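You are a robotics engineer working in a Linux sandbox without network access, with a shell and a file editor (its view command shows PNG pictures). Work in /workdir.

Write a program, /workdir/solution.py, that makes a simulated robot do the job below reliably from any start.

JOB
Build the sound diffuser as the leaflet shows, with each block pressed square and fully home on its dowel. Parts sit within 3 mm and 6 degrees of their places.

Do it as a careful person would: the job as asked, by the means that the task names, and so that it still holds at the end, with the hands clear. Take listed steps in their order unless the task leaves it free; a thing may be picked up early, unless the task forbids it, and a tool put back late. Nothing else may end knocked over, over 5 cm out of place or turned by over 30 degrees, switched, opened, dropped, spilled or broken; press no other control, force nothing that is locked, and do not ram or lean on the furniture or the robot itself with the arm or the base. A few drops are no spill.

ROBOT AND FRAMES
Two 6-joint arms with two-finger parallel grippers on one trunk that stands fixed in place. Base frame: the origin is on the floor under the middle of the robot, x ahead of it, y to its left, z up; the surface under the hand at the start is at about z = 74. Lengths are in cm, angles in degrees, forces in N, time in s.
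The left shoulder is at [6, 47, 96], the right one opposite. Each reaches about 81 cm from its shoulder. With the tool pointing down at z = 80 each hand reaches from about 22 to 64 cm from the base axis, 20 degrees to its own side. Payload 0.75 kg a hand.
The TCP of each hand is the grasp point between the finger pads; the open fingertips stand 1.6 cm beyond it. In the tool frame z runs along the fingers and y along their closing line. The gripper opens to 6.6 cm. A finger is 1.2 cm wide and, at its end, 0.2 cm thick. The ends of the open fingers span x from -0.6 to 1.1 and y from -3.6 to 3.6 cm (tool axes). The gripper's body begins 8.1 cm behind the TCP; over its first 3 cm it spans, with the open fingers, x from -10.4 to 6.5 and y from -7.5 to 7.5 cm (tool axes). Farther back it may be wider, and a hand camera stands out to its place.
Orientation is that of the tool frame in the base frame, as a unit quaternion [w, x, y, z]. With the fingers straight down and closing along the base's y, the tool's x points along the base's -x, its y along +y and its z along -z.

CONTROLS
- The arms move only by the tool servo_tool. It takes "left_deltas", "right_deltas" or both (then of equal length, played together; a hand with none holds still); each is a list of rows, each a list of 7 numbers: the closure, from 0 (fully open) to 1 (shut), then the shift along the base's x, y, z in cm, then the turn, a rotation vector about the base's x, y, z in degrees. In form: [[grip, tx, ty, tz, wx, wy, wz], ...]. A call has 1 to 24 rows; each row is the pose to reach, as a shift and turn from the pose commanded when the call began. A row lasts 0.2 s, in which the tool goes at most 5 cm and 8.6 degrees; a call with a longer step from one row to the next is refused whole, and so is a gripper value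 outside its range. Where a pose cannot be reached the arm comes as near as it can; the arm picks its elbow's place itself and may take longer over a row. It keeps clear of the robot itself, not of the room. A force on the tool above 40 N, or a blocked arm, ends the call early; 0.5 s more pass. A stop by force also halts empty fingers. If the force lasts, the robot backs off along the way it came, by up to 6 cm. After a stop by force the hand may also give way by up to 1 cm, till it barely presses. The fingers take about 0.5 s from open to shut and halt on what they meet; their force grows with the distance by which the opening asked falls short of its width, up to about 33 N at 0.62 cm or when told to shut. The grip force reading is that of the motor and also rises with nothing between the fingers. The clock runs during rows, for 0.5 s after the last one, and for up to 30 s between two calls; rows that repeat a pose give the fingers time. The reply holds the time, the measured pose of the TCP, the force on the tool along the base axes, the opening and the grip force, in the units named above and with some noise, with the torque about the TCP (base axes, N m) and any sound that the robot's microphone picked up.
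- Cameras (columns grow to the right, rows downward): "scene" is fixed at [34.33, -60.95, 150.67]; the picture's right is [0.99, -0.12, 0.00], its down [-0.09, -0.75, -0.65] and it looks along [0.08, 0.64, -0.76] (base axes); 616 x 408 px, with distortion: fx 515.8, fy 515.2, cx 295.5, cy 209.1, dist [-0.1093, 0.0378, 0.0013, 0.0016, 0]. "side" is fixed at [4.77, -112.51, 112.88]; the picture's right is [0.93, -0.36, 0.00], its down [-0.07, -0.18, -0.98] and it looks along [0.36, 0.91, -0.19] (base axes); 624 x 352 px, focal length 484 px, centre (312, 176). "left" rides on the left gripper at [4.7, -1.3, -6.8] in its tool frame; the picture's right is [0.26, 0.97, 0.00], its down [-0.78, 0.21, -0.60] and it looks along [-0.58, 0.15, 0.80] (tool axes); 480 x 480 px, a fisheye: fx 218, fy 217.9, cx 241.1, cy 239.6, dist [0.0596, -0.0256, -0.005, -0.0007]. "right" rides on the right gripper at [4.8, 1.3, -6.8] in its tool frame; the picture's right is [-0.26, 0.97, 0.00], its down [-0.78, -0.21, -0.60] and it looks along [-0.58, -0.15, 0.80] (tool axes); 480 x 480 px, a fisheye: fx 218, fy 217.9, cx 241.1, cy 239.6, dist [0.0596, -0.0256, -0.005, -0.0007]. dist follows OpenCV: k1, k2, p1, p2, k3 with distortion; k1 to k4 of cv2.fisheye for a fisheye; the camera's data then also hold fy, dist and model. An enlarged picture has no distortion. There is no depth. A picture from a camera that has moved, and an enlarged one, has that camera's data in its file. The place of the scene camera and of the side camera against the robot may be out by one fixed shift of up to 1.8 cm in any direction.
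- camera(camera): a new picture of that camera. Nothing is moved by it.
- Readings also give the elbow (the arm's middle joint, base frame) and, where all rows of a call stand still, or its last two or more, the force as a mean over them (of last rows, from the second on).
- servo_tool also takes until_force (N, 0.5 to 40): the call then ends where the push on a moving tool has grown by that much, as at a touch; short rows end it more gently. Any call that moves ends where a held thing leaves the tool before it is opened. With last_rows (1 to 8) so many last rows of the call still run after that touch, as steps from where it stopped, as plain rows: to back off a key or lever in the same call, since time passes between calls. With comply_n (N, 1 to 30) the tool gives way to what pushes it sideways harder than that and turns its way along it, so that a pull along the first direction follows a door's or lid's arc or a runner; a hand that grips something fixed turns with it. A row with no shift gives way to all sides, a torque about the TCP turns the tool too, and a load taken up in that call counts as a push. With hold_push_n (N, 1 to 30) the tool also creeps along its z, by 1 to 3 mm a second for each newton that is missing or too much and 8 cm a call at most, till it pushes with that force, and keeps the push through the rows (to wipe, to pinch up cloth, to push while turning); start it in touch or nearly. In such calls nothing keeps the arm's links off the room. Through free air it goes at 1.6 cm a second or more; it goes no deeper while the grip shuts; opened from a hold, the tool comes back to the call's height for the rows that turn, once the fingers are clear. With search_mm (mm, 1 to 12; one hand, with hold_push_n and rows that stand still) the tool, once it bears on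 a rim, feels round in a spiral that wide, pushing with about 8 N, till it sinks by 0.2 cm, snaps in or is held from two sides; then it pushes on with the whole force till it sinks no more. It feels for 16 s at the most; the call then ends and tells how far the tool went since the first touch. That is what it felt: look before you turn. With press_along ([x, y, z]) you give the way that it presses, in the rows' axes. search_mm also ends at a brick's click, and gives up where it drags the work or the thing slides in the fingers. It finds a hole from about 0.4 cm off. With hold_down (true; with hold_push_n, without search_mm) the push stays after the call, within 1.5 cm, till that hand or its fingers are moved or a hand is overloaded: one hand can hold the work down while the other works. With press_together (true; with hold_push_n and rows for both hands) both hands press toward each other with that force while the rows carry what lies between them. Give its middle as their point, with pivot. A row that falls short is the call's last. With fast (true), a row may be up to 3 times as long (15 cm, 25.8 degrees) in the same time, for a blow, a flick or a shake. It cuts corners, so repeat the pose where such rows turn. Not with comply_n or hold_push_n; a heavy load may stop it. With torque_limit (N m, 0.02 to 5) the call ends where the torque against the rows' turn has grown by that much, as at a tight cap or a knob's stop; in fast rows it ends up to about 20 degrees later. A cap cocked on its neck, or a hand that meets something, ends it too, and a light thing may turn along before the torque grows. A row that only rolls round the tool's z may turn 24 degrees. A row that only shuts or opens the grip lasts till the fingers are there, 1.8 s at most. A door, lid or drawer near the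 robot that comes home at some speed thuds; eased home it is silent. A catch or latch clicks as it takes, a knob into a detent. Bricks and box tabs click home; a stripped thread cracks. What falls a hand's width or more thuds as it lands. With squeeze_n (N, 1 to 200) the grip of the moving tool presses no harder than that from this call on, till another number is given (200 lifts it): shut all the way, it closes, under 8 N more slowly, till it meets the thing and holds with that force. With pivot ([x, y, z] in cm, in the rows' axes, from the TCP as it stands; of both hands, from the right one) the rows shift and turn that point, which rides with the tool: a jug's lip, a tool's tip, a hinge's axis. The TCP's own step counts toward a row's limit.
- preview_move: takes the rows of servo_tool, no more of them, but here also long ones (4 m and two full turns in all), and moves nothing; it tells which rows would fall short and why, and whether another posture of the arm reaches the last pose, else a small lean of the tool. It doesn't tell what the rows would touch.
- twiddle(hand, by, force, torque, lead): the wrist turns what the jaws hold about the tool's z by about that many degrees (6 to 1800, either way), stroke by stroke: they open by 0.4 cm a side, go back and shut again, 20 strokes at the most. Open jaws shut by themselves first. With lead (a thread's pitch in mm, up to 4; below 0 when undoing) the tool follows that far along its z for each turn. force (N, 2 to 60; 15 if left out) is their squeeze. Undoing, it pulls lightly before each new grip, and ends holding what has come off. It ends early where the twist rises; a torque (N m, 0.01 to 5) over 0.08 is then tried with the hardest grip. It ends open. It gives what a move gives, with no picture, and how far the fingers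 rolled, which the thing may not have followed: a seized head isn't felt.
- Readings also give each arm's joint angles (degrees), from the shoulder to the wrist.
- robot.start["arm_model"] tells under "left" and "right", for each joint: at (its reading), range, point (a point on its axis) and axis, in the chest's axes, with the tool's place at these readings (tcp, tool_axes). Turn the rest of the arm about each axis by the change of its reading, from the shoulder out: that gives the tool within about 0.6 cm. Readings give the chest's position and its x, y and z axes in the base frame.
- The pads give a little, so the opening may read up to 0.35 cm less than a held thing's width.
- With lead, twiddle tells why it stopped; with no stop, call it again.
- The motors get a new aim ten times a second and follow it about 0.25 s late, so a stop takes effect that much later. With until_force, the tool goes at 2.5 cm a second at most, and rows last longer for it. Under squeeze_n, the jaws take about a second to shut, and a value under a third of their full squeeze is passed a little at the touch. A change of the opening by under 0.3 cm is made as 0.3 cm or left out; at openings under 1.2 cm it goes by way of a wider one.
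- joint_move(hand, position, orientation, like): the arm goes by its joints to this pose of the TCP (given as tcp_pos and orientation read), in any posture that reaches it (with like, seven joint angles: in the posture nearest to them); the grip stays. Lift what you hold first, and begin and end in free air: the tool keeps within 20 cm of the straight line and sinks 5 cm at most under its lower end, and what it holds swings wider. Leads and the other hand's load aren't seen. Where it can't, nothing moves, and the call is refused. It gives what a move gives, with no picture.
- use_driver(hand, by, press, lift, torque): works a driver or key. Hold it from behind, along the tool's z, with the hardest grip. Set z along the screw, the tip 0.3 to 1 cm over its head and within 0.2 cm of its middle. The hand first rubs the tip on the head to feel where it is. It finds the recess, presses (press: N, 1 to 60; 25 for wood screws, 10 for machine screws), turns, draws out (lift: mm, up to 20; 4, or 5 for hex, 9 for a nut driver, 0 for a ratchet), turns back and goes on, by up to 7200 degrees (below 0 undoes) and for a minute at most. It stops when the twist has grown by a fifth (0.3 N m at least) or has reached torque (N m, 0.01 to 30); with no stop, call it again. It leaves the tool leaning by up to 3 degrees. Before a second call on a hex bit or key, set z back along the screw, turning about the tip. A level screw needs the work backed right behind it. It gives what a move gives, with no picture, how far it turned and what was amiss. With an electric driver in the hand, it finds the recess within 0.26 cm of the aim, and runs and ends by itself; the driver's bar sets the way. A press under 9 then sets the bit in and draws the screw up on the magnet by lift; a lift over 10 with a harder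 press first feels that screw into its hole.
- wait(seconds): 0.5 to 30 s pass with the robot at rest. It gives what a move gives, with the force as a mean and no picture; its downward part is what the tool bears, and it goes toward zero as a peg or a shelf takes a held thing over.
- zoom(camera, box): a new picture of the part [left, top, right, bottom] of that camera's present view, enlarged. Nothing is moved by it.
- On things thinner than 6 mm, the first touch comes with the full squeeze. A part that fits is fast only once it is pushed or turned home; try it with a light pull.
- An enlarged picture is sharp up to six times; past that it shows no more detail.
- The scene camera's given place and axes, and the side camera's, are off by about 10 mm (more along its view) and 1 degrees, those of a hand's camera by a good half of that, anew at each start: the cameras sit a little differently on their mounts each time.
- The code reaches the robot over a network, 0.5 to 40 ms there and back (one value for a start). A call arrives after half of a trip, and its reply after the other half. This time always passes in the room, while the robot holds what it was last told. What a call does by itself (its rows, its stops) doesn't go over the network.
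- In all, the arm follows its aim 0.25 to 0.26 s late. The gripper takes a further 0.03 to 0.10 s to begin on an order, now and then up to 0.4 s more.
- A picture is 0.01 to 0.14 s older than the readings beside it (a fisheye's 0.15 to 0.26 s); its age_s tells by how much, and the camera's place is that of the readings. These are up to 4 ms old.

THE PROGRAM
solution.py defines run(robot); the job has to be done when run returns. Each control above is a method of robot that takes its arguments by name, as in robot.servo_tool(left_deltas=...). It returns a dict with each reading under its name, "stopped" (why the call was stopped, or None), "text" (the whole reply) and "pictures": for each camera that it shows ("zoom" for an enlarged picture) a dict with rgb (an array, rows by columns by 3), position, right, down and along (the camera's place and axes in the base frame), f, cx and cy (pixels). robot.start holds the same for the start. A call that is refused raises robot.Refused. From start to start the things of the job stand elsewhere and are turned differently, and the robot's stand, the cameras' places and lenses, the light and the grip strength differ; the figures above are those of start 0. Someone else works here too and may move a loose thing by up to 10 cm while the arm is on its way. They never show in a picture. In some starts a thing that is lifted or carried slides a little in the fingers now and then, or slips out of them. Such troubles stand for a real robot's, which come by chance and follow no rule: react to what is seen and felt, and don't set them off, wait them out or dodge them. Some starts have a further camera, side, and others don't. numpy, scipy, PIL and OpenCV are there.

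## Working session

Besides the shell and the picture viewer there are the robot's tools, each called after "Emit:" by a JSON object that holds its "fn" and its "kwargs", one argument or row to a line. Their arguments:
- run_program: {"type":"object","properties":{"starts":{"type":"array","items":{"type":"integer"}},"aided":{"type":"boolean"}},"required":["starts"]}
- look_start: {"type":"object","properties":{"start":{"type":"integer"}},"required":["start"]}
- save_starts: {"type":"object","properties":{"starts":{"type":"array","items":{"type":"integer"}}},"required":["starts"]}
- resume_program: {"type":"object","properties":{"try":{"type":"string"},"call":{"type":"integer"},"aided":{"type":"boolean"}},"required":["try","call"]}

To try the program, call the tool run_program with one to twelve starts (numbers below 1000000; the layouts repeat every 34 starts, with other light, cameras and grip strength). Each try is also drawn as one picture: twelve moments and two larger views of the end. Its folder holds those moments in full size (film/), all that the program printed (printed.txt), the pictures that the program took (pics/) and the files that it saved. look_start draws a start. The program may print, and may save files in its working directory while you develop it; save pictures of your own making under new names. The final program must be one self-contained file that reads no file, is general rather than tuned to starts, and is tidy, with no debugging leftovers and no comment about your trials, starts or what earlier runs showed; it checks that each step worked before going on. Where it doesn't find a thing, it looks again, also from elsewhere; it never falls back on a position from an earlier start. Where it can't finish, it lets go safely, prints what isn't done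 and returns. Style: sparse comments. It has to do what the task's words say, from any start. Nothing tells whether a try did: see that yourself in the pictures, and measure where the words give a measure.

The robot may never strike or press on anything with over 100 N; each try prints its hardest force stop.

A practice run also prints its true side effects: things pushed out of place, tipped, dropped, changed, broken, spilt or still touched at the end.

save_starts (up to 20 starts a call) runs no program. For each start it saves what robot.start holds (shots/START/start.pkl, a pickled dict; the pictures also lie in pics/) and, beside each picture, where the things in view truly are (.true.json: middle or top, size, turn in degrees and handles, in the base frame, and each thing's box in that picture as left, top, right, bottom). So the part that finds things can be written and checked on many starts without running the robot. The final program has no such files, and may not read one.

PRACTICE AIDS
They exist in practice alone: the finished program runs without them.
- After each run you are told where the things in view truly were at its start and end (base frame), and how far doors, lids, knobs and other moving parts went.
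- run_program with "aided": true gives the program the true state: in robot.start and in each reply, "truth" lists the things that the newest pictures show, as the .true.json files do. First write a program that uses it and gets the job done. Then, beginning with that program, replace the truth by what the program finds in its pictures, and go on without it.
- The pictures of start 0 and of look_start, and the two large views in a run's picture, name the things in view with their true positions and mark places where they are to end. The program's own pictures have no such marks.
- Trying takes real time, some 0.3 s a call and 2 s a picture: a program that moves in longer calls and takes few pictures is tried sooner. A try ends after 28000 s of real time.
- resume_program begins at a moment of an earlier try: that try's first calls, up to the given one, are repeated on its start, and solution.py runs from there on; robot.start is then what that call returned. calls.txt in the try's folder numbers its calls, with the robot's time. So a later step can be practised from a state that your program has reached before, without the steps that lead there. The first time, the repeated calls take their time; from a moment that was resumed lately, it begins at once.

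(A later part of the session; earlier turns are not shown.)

View /workdir/w/a.png

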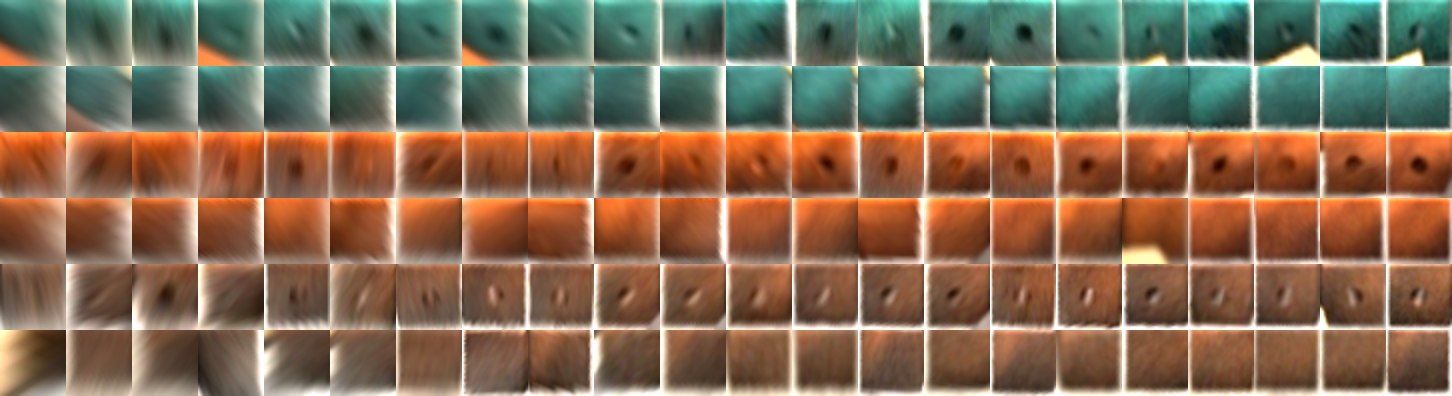

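```bash
cd /workdir; ls; ls src w; cat src/build.sh; cat src/a_head.py src/b_vision.py
```

```text
__pycache__
pics
runs
shots
solution.py
src
start0
w
src:
a_head.py
b_vision.py
build.sh
c_arm.py
d_map.py
x1.py
x2.py
x3.py
x4.py
x5.py
x_base.py
x_dev.py

w:
a.png
a1.py
a16.png
a6.png
a9.png
b.png
bg.py
cal.py
cal2.py
colstat.py
dev.py
dims.pkl
dims.py
ekf.py
ends.pkl
ends.py
fing.py
ho0.pkl
ho16.pkl
ho6.pkl
ho9.pkl
left.png
m.py
mnt.py
mounts.pkl
play.py
right.png
seat.py
stiff.py
t16.txt
t6.txt
t9.txt
trk.py
trk0.pkl
trk16.pkl
trk6.pkl
trk9.pkl
truth.py
wood.py
#!/bin/sh
cd /workdir/src; cat [a-w]_*.py "$@" > ../solution.py; python -m py_compile ../solution.py
"""Builds the sound diffuser of the leaflet: 14 blocks pressed onto the dowels of the board."""
import itertools

import cv2
import numpy as np
from scipy.linalg import block_diag
from scipy.spatial.transform import Rotation

TABLE = 74.0
SIDE = 4.0
LENGTH = {"cream": 3.0, "teal": 6.0, "orange": 9.0, "brown": 12.0}
STEPS = ("cream", "teal", "orange", "brown")
# The leaflet's view from above; the yellow plate lies below the last row.
PLAN = ((None, "brown", "orange", "cream"),
        ("orange", "cream", "teal", "brown"),
        ("teal", "brown", "cream", "orange"),
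        ("cream", "orange", None, "teal"))
CELLS = [(r, c) for r in range(4) for c in range(4) if PLAN[r][c]]
PITCH, OUTER, INNER = 4.15, 9.55, 8.35
FEET, FLOOR, RIM, DOWEL_TOP, DOWEL_RADIUS = 0.3, 2.0, 2.5, 3.5, 0.38
EX, EY, EZ = np.eye(3)


# ---------------------------------------------------------------- geometry

def rot(vector):
    return Rotation.from_rotvec(np.radians(vector)).as_matrix()


def rotvec(matrix):
    return np.degrees(Rotation.from_matrix(matrix).as_rotvec())


def axis_rot(axis, angle):
    """Rotation matrices about a coordinate axis, for one angle or an array of them."""
    a = np.radians(angle)
    i, j = (axis + 1) % 3, (axis + 2) % 3
    out = np.zeros(np.shape(a) + (3, 3))
    out[..., axis, axis] = 1
    out[..., i, i] = out[..., j, j] = np.cos(a)
    out[..., j, i] = np.sin(a)
    out[..., i, j] = -np.sin(a)
    return out


def rx(angle):
    return axis_rot(0, angle)


def ry(angle):
    return axis_rot(1, angle)


def rz(angle):
    return axis_rot(2, angle)


def frame(rotation=np.eye(3), origin=(0, 0, 0)):
    rotation, origin = np.asarray(rotation), np.asarray(origin, float)
    out = np.zeros(np.broadcast_shapes(rotation.shape[:-2], origin.shape[:-1]) + (4, 4))
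    out[..., :3, :3], out[..., :3, 3], out[..., 3, 3] = rotation, origin, 1
    return out


def inverse(pose):
    back = np.swapaxes(pose[..., :3, :3], -1, -2)
    return frame(back, -(back @ pose[..., :3, 3:])[..., 0])


def apply(pose, points):
    return np.asarray(points) @ pose[:3, :3].T + pose[:3, 3]


def nudged(pose, step):
    """The pose shifted by step[:3] and turned about its own origin by step[3:], in world axes."""
    step = np.asarray(step, float)
    return frame(rot(step[..., 3:]) @ pose[:3, :3], pose[:3, 3] + step[..., :3])


def shifted(pose, shift):
    return frame(pose[..., :3, :3], pose[..., :3, 3] + np.asarray(shift, float))


def between(start, end):
    return np.r_[end[:3, 3] - start[:3, 3], rotvec(end[:3, :3] @ start[:3, :3].T)]


def norm(v):
    return np.linalg.norm(v, axis=-1)


def unit(v):
    return v / np.maximum(norm(v), 1e-9)[..., None]


def heading(v):
    return np.degrees(np.arctan2(v[..., 1], v[..., 0]))


def wrap(angle, period=360.0):
    return (angle + period / 2) % period - period / 2


def cell_centre(cell):
    return np.array([(cell[1] - 1.5) * PITCH, (1.5 - cell[0]) * PITCH, 0.0])


# ---------------------------------------------------------------- things

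def box_edges(half, lift=0.0):
    """Rows of start, end and the two face normals for the twelve edges of a box."""
    out = []
    for a in range(3):
        b, c = (a + 1) % 3, (a + 2) % 3
        for sb, sc in itertools.product((-1, 1), repeat=2):
            first, second = sb * np.eye(3)[b], sc * np.eye(3)[c]
            middle = first * half[b] + second * half[c] + lift * EZ
            run = np.eye(3)[a] * half[a]
            out.append([middle - run, middle + run, first, second])
    return np.array(out)


CORNERS = np.array(list(itertools.product((-1, 1), repeat=3)), float)


class Posed:
    """Something with a pose that a fit may shift and turn."""
    size = 6
    carrier = None

    def nudge(self, step):
        self.pose = nudged(self.pose, step)


class Block(Posed):
    """Its frame lies in its middle; z runs from the hole to the top."""

    def __init__(self, kind, pose):
        self.kind, self.local = kind, pose
        self.length = LENGTH[kind]
        self.half = np.array([SIDE, SIDE, self.length]) / 2
        self.edges = box_edges(self.half)
        self.cell = None
        self.hole_odds = self.doubt = 0.0

    @property
    def pose(self):
        return self.carrier.pose @ self.local if self.carrier else self.local

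    @pose.setter
    def pose(self, pose):
        self.local = inverse(self.carrier.pose) @ pose if self.carrier else pose

    def ride(self, carrier):
        pose = self.pose
        self.carrier = carrier
        self.pose = pose

    def boxes(self):
        return [(self.pose, self.half)]

    def corners(self):
        return apply(self.pose, CORNERS * self.half)

    def outline(self, eye):
        return self.edges, np.full(12, CLASSES.index(self.kind))


class Board(Posed):
    """Its frame lies on the table under its middle; the yellow plate is on its -y side."""
    kind = "board"

    def __init__(self, pose):
        self.pose, self.doubt = pose, 0.0
        self.dowels = np.array([cell_centre(c) for c in CELLS])
        inner = []
        for turn in rz(np.arange(4) * 90.0):
            ends = np.array([[INNER, -INNER, RIM], [INNER, INNER, RIM], EZ, -EX])
            inner.append(ends @ turn.T)
        self.edges = np.concatenate([box_edges([OUTER, OUTER, (RIM - FEET) / 2], (RIM + FEET) / 2), inner])

    def boxes(self):
        out = [(self.pose @ frame(origin=FLOOR / 2 * EZ), np.array([OUTER, OUTER, FLOOR / 2]))]
        for turn in rz(np.arange(4) * 90.0):
            middle = turn @ [(OUTER + INNER) / 2, 0, RIM / 2]
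            out.append((self.pose @ frame(turn, middle), np.array([(OUTER - INNER) / 2, OUTER, RIM / 2])))
        return out

    def corners(self):
        return apply(self.pose, (CORNERS + EZ) * [OUTER, OUTER, RIM / 2])

    def outline(self, eye):
        """The frame's edges and, as seen from eye, the flanks and heads of the dowels."""
        toward = unit((eye - self.dowels) * [1, 1, 0])
        across = np.cross(EZ, toward)
        up = np.broadcast_to(EZ, toward.shape)
        shoulder = self.dowels + (DOWEL_TOP - 0.08) * EZ
        steep = unit(eye - shoulder)[:, 2:] > 0.97
        rows = []
        for sign in (-1, 1):
            flank = sign * across * DOWEL_RADIUS
            rows.append([self.dowels + flank + (FLOOR + 0.3) * EZ, shoulder + flank, toward, sign * across - toward])
        for angle in (-60, 0, 60, 120, 180, 240):
            out = -toward @ rz(angle).T
            run = 0.16 * np.cross(EZ, out)
            point = shoulder + DOWEL_RADIUS * out
            shown = steep | (abs(angle) < 90)
            rows.append([point - run * shown, point + run * shown, up, out - 3 * up])
        rows = np.concatenate([np.stack(r, axis=1) for r in rows])
        kinds = np.r_[np.full(len(self.edges), NEUTRAL), np.full(len(rows), CLASSES.index("cream"))]
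        return np.concatenate([self.edges, rows]), kinds


def hidden(points, eye, boxes):
    """Which of the points lie behind one of the boxes as seen from eye."""
    if not boxes:
        return np.zeros(len(points), bool)
    poses = np.array([b[0] for b in boxes])
    halves = np.array([b[1] for b in boxes])[:, None] - 0.03
    start = (points[None] - poses[:, None, :3, 3]) @ poses[:, :3, :3]
    run = (eye - points)[None] @ poses[:, :3, :3]
    run = np.where(np.abs(run) < 1e-9, 1e-9, run)
    a, b = (-halves - start) / run, (halves - start) / run
    enter, leave = np.minimum(a, b).max(-1), np.maximum(a, b).min(-1)
    return ((enter < leave) & (leave > 0) & (enter < 1)).any(0)


# ---------------------------------------------------------------- pictures

CLASSES = ("cream", "teal", "orange", "brown", "neutral")
NEUTRAL = 4
# Log red and log blue against green, relative to the grey table: mean, spread along and across the hue.
HUES = {"cream": ((0.125, -0.29), 0.07, 0.03), "teal": ((-0.62, -0.01), 0.2, 0.06),
        "orange": ((0.59, -0.57), 0.17, 0.09), "brown": ((0.26, -0.16), 0.09, 0.045),
        "neutral": ((0.0, 0.02), 0.05, 0.045)}


class View(Posed):
    """A picture with its lens and its pose (camera to world)."""

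    def __init__(self, picture):
        self.rgb = np.asarray(picture["rgb"], np.float32)
        self.focal = np.array([picture["f"], picture.get("fy", picture["f"])], float)
        self.centre = np.array([picture["cx"], picture["cy"]], float)
        self.model, self.dist = picture.get("model"), picture.get("dist")
        u, _, vt = np.linalg.svd(np.column_stack([picture[k] for k in ("right", "down", "along")]))
        self.pose = frame(u @ vt, picture["position"])
        self.clear = np.zeros(self.rgb.shape[:2], np.uint8)
        self.clear[2:-2, 2:-2] = 1
        if self.model == "fisheye":
            rows, columns = np.indices(self.clear.shape)
            self.clear[np.hypot(columns - self.centre[0], rows - self.centre[1]) > 1.1 * self.focal[0]] = 0
        self.hue = self.shares = None

    def lens(self, points):
        """Pixels of points given in the camera's frame."""
        xy, z = points[..., :2], points[..., 2]
        if self.model == "fisheye":
            r = np.maximum(norm(xy), 1e-9)
            angle = np.arctan2(r, z)
            bent = angle * np.polyval(np.r_[self.dist[::-1], 1], np.minimum(angle, 1.3) ** 2)
            flat = xy * (bent / r)[..., None]
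        else:
            flat = xy / np.maximum(z, 1e-3)[..., None]
            if self.model == "radial":
                k1, k2, p1, p2, k3 = self.dist
                x, y = flat[..., 0], flat[..., 1]
                r2 = np.minimum(x * x + y * y, 1.0)
                skew = np.stack([2 * p1 * x * y + p2 * (r2 + 2 * x * x), p1 * (r2 + 2 * y * y) + 2 * p2 * x * y], -1)
                flat = flat * np.polyval([k3, k2, k1, 1], r2)[..., None] + skew * (r2 < 1)[..., None]
        return flat * self.focal + self.centre

    def project(self, points):
        return self.lens((np.asarray(points) - self.pose[:3, 3]) @ self.pose[:3, :3])

    def rays(self, pixels):
        flat = (np.asarray(pixels, float) - self.centre) / self.focal
        guess = flat.copy()
        for _ in range(6):
            if self.model == "fisheye":
                r = np.maximum(norm(guess), 1e-9)[..., None]
                local = np.concatenate([guess * np.sin(r) / r, np.cos(r)], -1)
            else:
                local = np.concatenate([guess, np.ones_like(guess[..., :1])], -1)
            guess += flat - (self.lens(local) - self.centre) / self.focal
        return unit(local) @ self.pose[:3, :3].T

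    def on_plane(self, pixels, height):
        rays = self.rays(pixels)
        return self.pose[:3, 3] + rays * ((height - self.pose[2, 3]) / np.minimum(rays[..., 2], -1e-3))[..., None]

    def pick(self, image, pixels):
        """Interpolated values at the pixels; zero outside the picture."""
        flat = np.clip(pixels, -9, 9999).reshape(-1, 2).astype(np.float32)
        count = len(flat)
        grid = np.resize(flat, (count // 1000 + 1, 1000, 2)) if count else np.zeros((1, 1, 2), np.float32)
        values = cv2.remap(image, grid, None, cv2.INTER_LINEAR)
        return values.reshape((-1,) + image.shape[2:])[:count].reshape(pixels.shape[:-1] + image.shape[2:])

    def is_clear(self, pixels):
        return self.pick(self.clear, pixels) > 0

    def hull(self, corners):
        """The outline in pixels of a convex thing."""
        steps = np.linspace(0, 1, 9)[:, None, None]
        pairs = np.array(list(itertools.combinations(corners, 2)))
        pixels = self.project(pairs[:, 0] + steps * (pairs[:, 1] - pairs[:, 0])).reshape(-1, 2)
        return cv2.convexHull(np.clip(pixels, -3000, 3000).round().astype(np.int32))

    def cover(self, mask, corners, value, margin=0):
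        outline = self.hull(corners)
        cv2.fillConvexPoly(mask, outline, value)
        if margin:
            cv2.polylines(mask, [outline], True, value, 2 * margin)

    def chroma(self):
        if self.hue is None:
            smooth = np.log(cv2.GaussianBlur(self.rgb, (0, 0), 0.8) + 4)
            self.hue = smooth[..., ::2] - smooth[..., 1:2]
        return self.hue

    def classify(self, grey):
        """Each pixel's shares of the colour classes, given the hue of the grey table."""
        hue = self.chroma() - np.float32(grey)
        grain = (1.0 / (self.rgb[..., 1] + 8)) ** 2
        odds = []
        for name in CLASSES:
            mean, along, across = HUES[name]
            way = unit(np.array(mean))
            off = hue - np.float32(mean)
            a, b = off @ np.float32(way), off @ np.float32([-way[1], way[0]])
            va, vb = along ** 2 + grain, across ** 2 + grain
            odds.append((1 + (a * a / va + b * b / vb) / 6) ** -4 / np.sqrt(va * vb))
        total = sum(odds) + 0.05
        self.shares = [np.float32(o / total) for o in odds]

    def share(self, kinds, pixels):
        out = np.zeros(pixels.shape[:-1], np.float32)
        for k in np.unique(kinds):
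            out[kinds == k] = self.pick(self.shares[k], pixels[kinds == k])
        return out


class Trace:
    """Points along the visible edges of some things, and the picture's edges found across them."""

    def __init__(self, view, things, boxes, reach):
        eye = view.pose[:3, 3]
        parts = [t.outline(apply(inverse(t.pose), eye)) for t in things]
        owner = np.concatenate([np.full(len(p[0]), i) for i, p in enumerate(parts)])
        local, kinds = np.concatenate([p[0] for p in parts]), np.concatenate([p[1] for p in parts])
        poses = np.array([t.pose for t in things])[owner]
        world = np.einsum("eij,ekj->eki", poses[:, :3, :3], local)
        world[:, :2] += poses[:, None, :3, 3]
        facing = np.einsum("ekj,ej->ek", world[:, 2:], eye - world[:, 0]) > 0
        sight = unit(world[:, :2] - eye)
        length = norm(sight[:, 0] - sight[:, 1]) * view.focal[0]
        spacing = 4.0 * max(1.0, view.focal[0] / 400) ** 0.5
        counts = np.where(facing.any(1) & (length > 1.0), np.clip(length / spacing, 1, 40), 0).astype(int)
        edge = np.repeat(np.arange(len(counts)), counts)
        share = (np.arange(len(edge)) - (np.cumsum(counts) - counts)[edge] + 0.5) / counts[edge]
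        points = world[edge, 0] + share[:, None] * (world[edge, 1] - world[edge, 0])
        keep = view.is_clear(view.project(points))
        keep[keep] = ~hidden(points[keep], eye, boxes)
        edge, share, points = edge[keep], share[keep], points[keep]
        pixels = view.project(points)
        tangent = unit(view.project(points + 0.01 * unit(world[edge, 1] - world[edge, 0])) - pixels)
        normal = tangent[:, ::-1] * [1, -1]
        outward = unit(world[edge, 2]) + unit(world[edge, 3])
        flip = ((view.project(points + 0.01 * outward) - pixels) * normal).sum(1) < 0
        normal[flip] *= -1
        self.view, self.owner, self.kinds, self.edge = view, owner[edge], kinds[edge], edge
        self.local = local[edge, 0] + share[:, None] * (local[edge, 1] - local[edge, 0])
        self.pixels, self.normal, self.crease = pixels, normal, facing.all(1)[edge]
        self.search(tangent, reach)

    def search(self, tangent, reach):
        view, count = self.view, len(self.pixels)
        steps = np.arange(-reach - 3, reach + 3.1, 0.5)
        line = self.pixels[:, None] + steps[:, None] * self.normal[:, None]
        sideways = np.where(self.kinds == 0, 0.7, 1.3)[:, None, None] * tangent[:, None]
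        rgb = sum(view.pick(view.rgb, line + k * sideways) for k in (-1, 0, 1)) / 3
        slope = norm(rgb[:, 4:] - rgb[:, :-4])[:, 3:-3]
        logs = np.log(rgb + 10)
        change = (logs[:, 10:] - logs[:, :-10])
        contrast = np.hypot(change.mean(-1), 2 * change.std(-1))
        own = view.share(self.kinds, line)
        inside, outside = own[:, :-10], own[:, 10:]
        fits = np.where(self.crease[:, None], 0.4 * inside * outside, inside * (1 - 0.8 * outside))
        darker = inside * np.where(self.crease[:, None], 0.3, np.where(change.mean(-1) > 0, 1.0, 0.15))
        fits = np.where((self.kinds == NEUTRAL)[:, None], darker, fits)
        sharp = slope / (rgb[:, 5:-5].mean(-1) + 15)
        score = np.minimum(np.minimum(contrast, 1.5 * sharp) / 0.35, 1) * (0.04 + fits)
        clear = view.is_clear(line)
        score *= clear[:, :-10] & clear[:, 10:]
        left, middle, right = slope[:, :-2], slope[:, 1:-1], slope[:, 2:]
        score = score[:, 1:-1] * ((middle >= left) & (middle > right))
        offset = steps[6:-6] + 0.25 * np.clip((right - left) / np.maximum(2 * middle - left - right, 1e-6), -1, 1)
        best = np.argsort(-score, axis=1)[:, :4]
        rows = np.arange(count)[:, None]
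        self.offsets, self.scores = offset[rows, best], score[rows, best]

    def residuals(self, things, width):
        """For each point: its place, the way to the likeliest picture edge, and the weight of that."""
        poses = np.array([t.pose for t in things])[self.owner]
        points = np.einsum("eij,ej->ei", poses[:, :3, :3], self.local) + poses[:, :3, 3]
        moved = ((self.view.project(points) - self.pixels) * self.normal).sum(1)
        gaps = self.offsets - moved[:, None]
        weights = self.scores / (1 + (gaps / width) ** 2) ** 2
        best = weights.argmax(1)[:, None]
        return points, np.take_along_axis(gaps, best, 1)[:, 0], np.take_along_axis(weights, best, 1)[:, 0]

    def support(self, things, width=1.5):
        """Per thing: the number of visible outline points and the share of them that the picture bears out."""
        _, gaps, weights = self.residuals(things, width)
        outline = ~self.crease
        count = np.bincount(self.owner[outline], minlength=len(things))
        good = np.bincount(self.owner[outline], np.minimum(weights[outline] / 0.3, 1), len(things))
        return count, good / np.maximum(count, 1)


def adjust(views, things, movers, covariance, schedule, others=(), moved=None):
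    """Shifts the movers till the edges of the things meet those in the pictures.

    covariance is that of the movers' errors (cm and degrees, world axes) and schedule lists how many
    pixels each pass searches. Returns the last traces and the new covariance.
    """
    starts = np.cumsum([0] + [m.size for m in movers])
    slot = dict(zip(movers, starts))
    stiffness = np.linalg.inv(covariance)
    moved = np.zeros(starts[-1]) if moved is None else moved
    owners = [t if t in slot else t.carrier if t.carrier in slot else None for t in things]
    columns = np.array([slot.get(o, -1) for o in owners])
    for reach in schedule:
        boxes = [b for t in (*things, *others) for b in t.boxes()]
        traces = [Trace(v, things, boxes, reach) for v in views]
        for width in np.geomspace(max(reach * 0.8, 1.3), max(reach * 0.35, 1.0), 4):
            matrix, pull = stiffness.copy(), -stiffness @ moved
            origins = np.array([(o or t).pose[:3, 3] for o, t in zip(owners, things)])
            for trace in traces:
                view = trace.view
                points, gaps, weights = trace.residuals(things, width)
                shifts = view.project(points[:, None] + 1e-3 * np.eye(3)) - view.project(points)[:, None]
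                slope = np.einsum("eij,ej->ei", shifts, trace.normal) / 1e-3
                rows = np.zeros((len(points), len(moved)))
                if view in slot:
                    lever = points - view.pose[:3, 3]
                    rows[:, slot[view]:slot[view] + 6] = -np.c_[slope, np.radians(np.cross(lever, slope))]
                free = np.flatnonzero(columns[trace.owner] >= 0)
                lever = points[free] - origins[trace.owner[free]]
                rows[free[:, None], columns[trace.owner[free], None] + np.arange(6)] = \
                    np.c_[slope[free], np.radians(np.cross(lever, slope[free]))]
                weighted = rows.T * weights / width ** 2
                matrix += weighted @ rows
                pull += weighted @ gaps
            step = np.linalg.solve(matrix, pull)
            moved = moved + step
            for m in movers:
                m.nudge(step[slot[m]:slot[m] + m.size])
    return traces, np.linalg.inv(matrix)


def spread(*errors):
    return np.diag(np.square(np.array(errors, float)))


SCATTER = np.random.default_rng(0).normal(size=(2000, 6)) * np.linspace(0, 1.3, 2000)[:, None] ** 0.3


def best_step(view, things, others, mover, covariance):
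    """Of many likely steps of the mover, the one that puts the things' colours where the picture has them."""
    trace = Trace(view, things, [b for t in (*things, *others) for b in t.boxes()], 1)
    use = np.flatnonzero(~trace.crease & (trace.kinds != NEUTRAL))
    if len(use) < 12:
        return np.zeros(6)
    use = use[::len(use) // 250 + 1]
    points, inset, kinds = trace.residuals(things, 1)[0][use], 3.0 * trace.normal[use], trace.kinds[use]
    steps = SCATTER @ np.linalg.cholesky(covariance).T
    change = nudged(mover.pose, steps) @ inverse(mover.pose)
    to_view = inverse(view.pose) @ (inverse(change) if mover is view else change)
    pixels = view.lens(np.einsum("sij,pj->psi", to_view[:, :3, :3], points) + to_view[:, :3, 3])
    gain = view.share(kinds, pixels - inset[:, None]) - view.share(kinds, pixels + inset[:, None])
    return steps[np.argmax(gain.mean(0) - 0.001 * norm(SCATTER) ** 2)]
```

```bash
cd /workdir; cat src/c_arm.py src/d_map.py
```

```text
# ---------------------------------------------------------------- arms

UPPER, BEND, FOREARM, HAND = 30.594, 11.31, 30.0, 19.97
LOW = np.array([-110, -50, 23, -135, 12, -166.0])
HIGH = np.array([110, 68, 150, 135, 121, 166.0])
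OPEN = 6.6
# Sections of a finger in the tool frame: z, half width, and its inner and outer face beyond half the gap.
FINGER = np.array([[1.7, 0.6, 0.0, 0.2], [-3.4, 2.35, 0.35, 2.55], [-5.3, 3.3, 0.5, 3.0],
                   [-6.5, 3.0, 0.6, 3.0], [-8.1, 2.1, 0.7, 2.9]])
# How far each joint rests from its command after it has turned backward and forward.
LAG = np.array([[0.17, 2.65, 0.58, 0.15, 0.32, 0.17], [-0.17, 0.33, -0.18, -0.15, -0.12, -0.17]])


def tool_pose(joints, base):
    q = np.moveaxis(joints, -1, 0)
    waist = rz(q[0])
    forearm = waist @ ry(q[1] + q[2])
    tool = forearm @ rz(q[3]) @ ry(q[4]) @ rz(q[5])
    return frame(tool, base + UPPER * (waist @ ry(q[1] + BEND))[..., 2] + FOREARM * forearm[..., 2] + HAND * tool[..., 2])


def joint_angles(pose, base):
    """The posture with the elbow up; out of reach, the elbow comes out straight."""
    reach = pose[..., :3, 3] - HAND * pose[..., :3, 2] - base
    bend = np.arccos(np.clip((norm(reach) ** 2 - UPPER ** 2 - FOREARM ** 2) / (2 * UPPER * FOREARM), -1, 1))
    lean = np.arctan2(norm(reach[..., :2]), reach[..., 2])
    shoulder = np.degrees(lean - np.arctan2(FOREARM * np.sin(bend), UPPER + FOREARM * np.cos(bend))) - BEND
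    elbow = np.degrees(bend) + BEND
    w = np.swapaxes(rz(heading(reach)) @ ry(shoulder + elbow), -1, -2) @ pose[..., :3, :3]
    wrist = np.degrees([np.arctan2(w[..., 1, 2], w[..., 0, 2]), np.arccos(np.clip(w[..., 2, 2], -1, 1)),
                        np.arctan2(w[..., 2, 1], -w[..., 2, 0])])
    return np.stack([heading(reach), shoulder, elbow, *wrist], -1)


def pointing(bearing, tilt, roll=0.0):
    """Fingers down and leaning by tilt toward the bearing; at roll 0 the camera is on the near side."""
    return rz(bearing) @ ry(180 - np.asarray(tilt)) @ rz(roll)


def finger_sections(gap):
    return np.array([[[[x, side * (gap / 2 + y), z] for x in (-half, half) for y in (inner, outer)]
                      for z, half, inner, outer in FINGER] for side in (-1, 1)])


class Halted(Exception):
    """A move ended early."""


class Arm:
    """One arm: its readings, its calibration and its moves, which make up for the joints' friction."""
    size = 15
    PRIOR = spread(1.5, 0.5, 0.5, 3.5, 1.2, 3, 0.7, 0.7, 0.7, 0.6, 0.6, 0.6, 0.45, 0.45, 0.35)

    def __init__(self, robot, side):
        self.robot, self.side = robot, side
        self.sign = 1 if side == "right" else -1
        self.base = np.array([6.0, -47.0 * self.sign, 96.0])
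        self.error = np.zeros(self.size)  # joint offsets, base shift, camera mount
        self.slack = np.eye(4)  # what the newest picture showed beyond the calibration
        self.lag = LAG.copy()
        self.opening, self.load, self.grey = OPEN, None, None
        self.read(robot.start)
        self.command, self.adrift = self.joints - self.lag[1], True
        self.mount = inverse(tool_pose(self.joints, self.base)) @ View(robot.start["pictures"][side]).pose

    def read(self, reply):
        w, x, y, z = reply[self.side + "_orientation"]
        pose = frame(Rotation.from_quat([x, y, z, w]).as_matrix(), reply[self.side + "_tcp_pos"])
        self.joints = joint_angles(pose, self.base)
        self.gap = reply[self.side + "_finger_gap"]
        self.force = np.array(reply.get(self.side + "_mean force", reply[self.side + "_wrist_force"]))

    def nudge(self, step):
        self.error = self.error + step

    def forward(self, joints):
        return self.slack @ tool_pose(joints + self.error[:6], self.base + self.error[6:9])

    def solve(self, pose):
        return joint_angles(inverse(self.slack) @ pose, self.base + self.error[6:9]) - self.error[:6]

    def reaches(self, pose, spare=0.0):
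        joints = self.solve(pose)
        return ((joints > LOW + spare) & (joints < HIGH - spare)).all(-1)

    @property
    def pose(self):
        return self.forward(self.joints)

    def lens_pose(self):
        return nudged(self.mount, self.error[9:])

    def lens_slopes(self):
        """How the camera's pose depends on the calibration."""
        here, columns = self.pose @ self.lens_pose(), []
        for step in 1e-3 * np.eye(self.size):
            self.nudge(step)
            columns.append(between(here, self.pose @ self.lens_pose()) / 1e-3)
            self.nudge(-step)
        return np.transpose(columns)

    def picture(self, box=None):
        if box is None:
            return View(self.robot.camera(camera=self.side)["pictures"][self.side])
        return View(self.robot.zoom(camera=self.side, box=[int(v) for v in box])["pictures"]["zoom"])

    def send(self, commands, **options):
        start = tool_pose(self.command, self.base)
        poses = tool_pose(np.array(commands), self.base)
        rows = [[float(1 - self.opening / OPEN), *map(float, between(start, p))] for p in poses]
        reply = self.robot.servo_tool(**{self.side + "_deltas": rows}, **options)
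        self.read(reply)
        self.command = commands[-1]
        if reply["stopped"]:
            self.command, self.adrift = self.joints, True
            raise Halted(reply["stopped"])
        return reply

    def anchor(self):
        """Makes the commanded pose known again; for free air."""
        if self.adrift:
            self.command = self.joints - self.lag[0]
            pose = tool_pose(self.command, self.base)
            x, y, z, w = map(float, Rotation.from_matrix(pose[:3, :3]).as_quat())
            self.read(self.robot.joint_move(hand=self.side, position=pose[:3, 3].tolist(), orientation=[w, x, y, z]))
            self.adrift = False

    def follow(self, path, pace=1.0, learn=True):
        """Goes smoothly along a path of postures."""
        path = np.vstack([self.joints, path])
        poses = tool_pose(path, self.base)
        turns = Rotation.from_matrix(poses[1:, :3, :3] @ poses[:-1, :3, :3].transpose(0, 2, 1)).magnitude()
        effort = np.maximum(norm(np.diff(poses[:, :3, 3], axis=0)) / 3.6, np.degrees(turns) / 6.5) / pace
        effort = np.r_[0, np.cumsum(effort + 1e-6)]
        parts = int(effort[-1] / 17) + 1
        count = int(1.15 * effort[-1] / parts) + 3
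        ramp = min(2.5, count / 2)
        speed = np.minimum(np.minimum(np.arange(count) + 0.8, count - np.arange(count) - 0.6) / ramp, 1)
        for part in range(parts):
            marks = (part + np.cumsum(speed) / speed.sum()) * effort[-1] / parts
            self.pursue(np.transpose([np.interp(marks, effort, q) for q in path.T]), learn)

    def pursue(self, postures, learn):
        at, command, run, commands = self.joints, self.command, np.zeros(6), []
        for posture in postures:
            step = np.where(np.abs(posture - at) > 0.025, posture - at, 0)
            run = np.where(step * run < 0, step, run + step)
            wanted = np.where(step == 0, command, posture - np.where(step > 0, self.lag[1], self.lag[0]))
            jump = between(tool_pose(command, self.base), tool_pose(wanted, self.base))
            pieces = int(max(norm(jump[:3]) / 4.8, norm(jump[3:]) / 8.3)) + 1
            commands += list(np.linspace(command, wanted, pieces + 1)[1:])
            at, command = at + step, wanted
        commands.append(command)
        for first in range(0, len(commands), 24):
            self.send(commands[first:first + 24])
        if learn and not self.adrift:
            for way, moved in enumerate((run < -0.25, run > 0.25)):
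                seen = np.clip(self.joints - command, LAG[way] - 0.6, LAG[way] + 0.6)
                self.lag[way] += 0.25 * moved * (seen - self.lag[way])

    def line(self, pose, pace=0.5, learn=True):
        steps = np.linspace(0, 1, 13)[1:, None] * between(self.pose, pose)
        self.follow(self.solve(nudged(self.pose, steps)), pace, learn)

    def settle(self, pose, point=(0, 0, 0), tolerance=0.1, tries=2):
        """Corrects what is left of the error at a point of the tool frame."""
        for _ in range(tries):
            miss = (apply(pose, point) - apply(self.pose, point)) * [1, 1, 0.5]
            if norm(miss) < tolerance and norm(between(self.pose, pose)[3:]) < 0.4 + 3 * tolerance:
                break
            self.line(pose)

    def grip(self, opening):
        self.opening = opening
        self.send([self.command])


# ---------------------------------------------------------------- the map

def resting(shift, turn):
    return spread(shift, shift, 0.003, 0.01, 0.01, turn)


class Map:
    """The board, the blocks and the arms' calibrations, refined together with every picture."""

    def __init__(self, arms):
        self.arms, self.members = arms, list(arms)
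        self.covariance = block_diag(*[a.PRIOR for a in arms])
        self.board, self.blocks = None, []

    def things(self):
        return [self.board] * (self.board is not None) + [b for b in self.blocks if b.carrier not in self.arms]

    def loose(self):
        return [b for b in self.blocks if b.carrier is None]

    def span(self, member):
        first = sum(m.size for m in self.members[:self.members.index(member)])
        return slice(first, first + member.size)

    def forget(self, member):
        if member in self.members:
            span = self.span(member)
            self.covariance = np.delete(np.delete(self.covariance, span, 0), span, 1)
            self.members.remove(member)

    def loosen(self, member, covariance):
        self.forget(member)
        self.members.append(member)
        self.covariance = block_diag(self.covariance, covariance)

    def look(self, arm, box=None):
        """Takes a picture with the hand's camera and brings the map up to date with it."""
        view = arm.picture(box)
        arm.slack = np.eye(4)
        view.pose = arm.lens_pose()
        sure = self.covariance[self.span(arm), self.span(arm)].diagonal()[9:12].max() < 0.15 ** 2
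        for finger in finger_sections(arm.gap):
            for piece in zip(finger, finger[1:]):
                view.cover(view.clear, np.vstack(piece), 0, int(view.focal[0] * (0.025 if sure else 0.1)))
        if arm.grey is None:
            view.pose = arm.pose @ arm.lens_pose()
            arm.grey = table_hue(view)
        view.classify(arm.grey)
        if arm.load:
            self.see_load(arm, view)
        view.pose = arm.pose @ arm.lens_pose()
        if self.board:
            self.track(arm, view)
        return view

    def see_load(self, arm, view):
        """Measures how the block sits in the fingers, then masks it."""
        load = arm.load
        view.pose = arm.lens_pose()
        load.seen = 0.0
        for wide in (False, True):
            twin = Block(load.kind, load.local)
            errors = spread(1.2, 0.15, 1.2, 3, 16, 3) if wide else spread(0.3, 0.1, 0.3, 1.5, 3, 1.5)
            if wide:
                twin.nudge(best_step(view, [twin], (), twin, errors))
            scale = view.focal[0] / 218
            traces, _ = adjust([view], [twin], [twin], errors, (10 * scale, 5 * scale, 2))
            count, seen = traces[0].support([twin])
            if count[0] > 10 and seen[0] > load.seen:
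                best, load.seen = twin.pose, seen[0]
            if load.seen > 0.75:
                break
        if load.seen > 0.4:
            load.local = best
        view.cover(view.clear, apply(load.local, CORNERS * load.half), 0, 4)

    def track(self, arm, view):
        things = self.things()
        for thing in things:
            if thing in self.members:
                self.covariance[self.span(thing), self.span(thing)] += resting(0.02, 0.15 if thing.kind != "board" else 0.05)
        slopes = np.zeros((6, len(self.covariance)))
        slopes[:, self.span(arm)] = arm.lens_slopes()
        shared = slopes @ self.covariance
        own = shared @ slopes.T + spread(0.06, 0.06, 0.06, 0.15, 0.15, 0.15)
        joint = np.block([[own, shared], [shared.T, self.covariance]])
        moved, schedule = np.zeros(len(joint)), (7, 3, 2)
        if own.diagonal()[3:].max() > 0.6 ** 2:
            moved[:6], schedule = best_step(view, things, (), view, own), (12, 7, 3, 2)
            view.nudge(moved[:6])
        traces, joint = adjust([view], things, [view] + self.members, joint, schedule, moved=moved)
        self.covariance = (joint[6:, 6:] + joint[6:, 6:].T) / 2
        arm.slack = view.pose @ inverse(arm.pose @ arm.lens_pose())
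        view.trace, view.things = traces[0], things
        view.support = dict(zip(things, zip(*traces[0].support(things))))


def table_hue(view):
    """The hue of the grey table, from the lighter half of what lies before the robot."""
    ground = np.stack(np.meshgrid(np.arange(32, 62.0), np.arange(-18, 18.0), TABLE), -1).reshape(-1, 3)
    pixels = view.project(ground)
    pixels = pixels[view.is_clear(pixels)]
    light = view.pick(view.rgb, pixels)[:, 1]
    return np.median(view.pick(view.chroma(), pixels)[light >= np.median(light)], axis=0)
```

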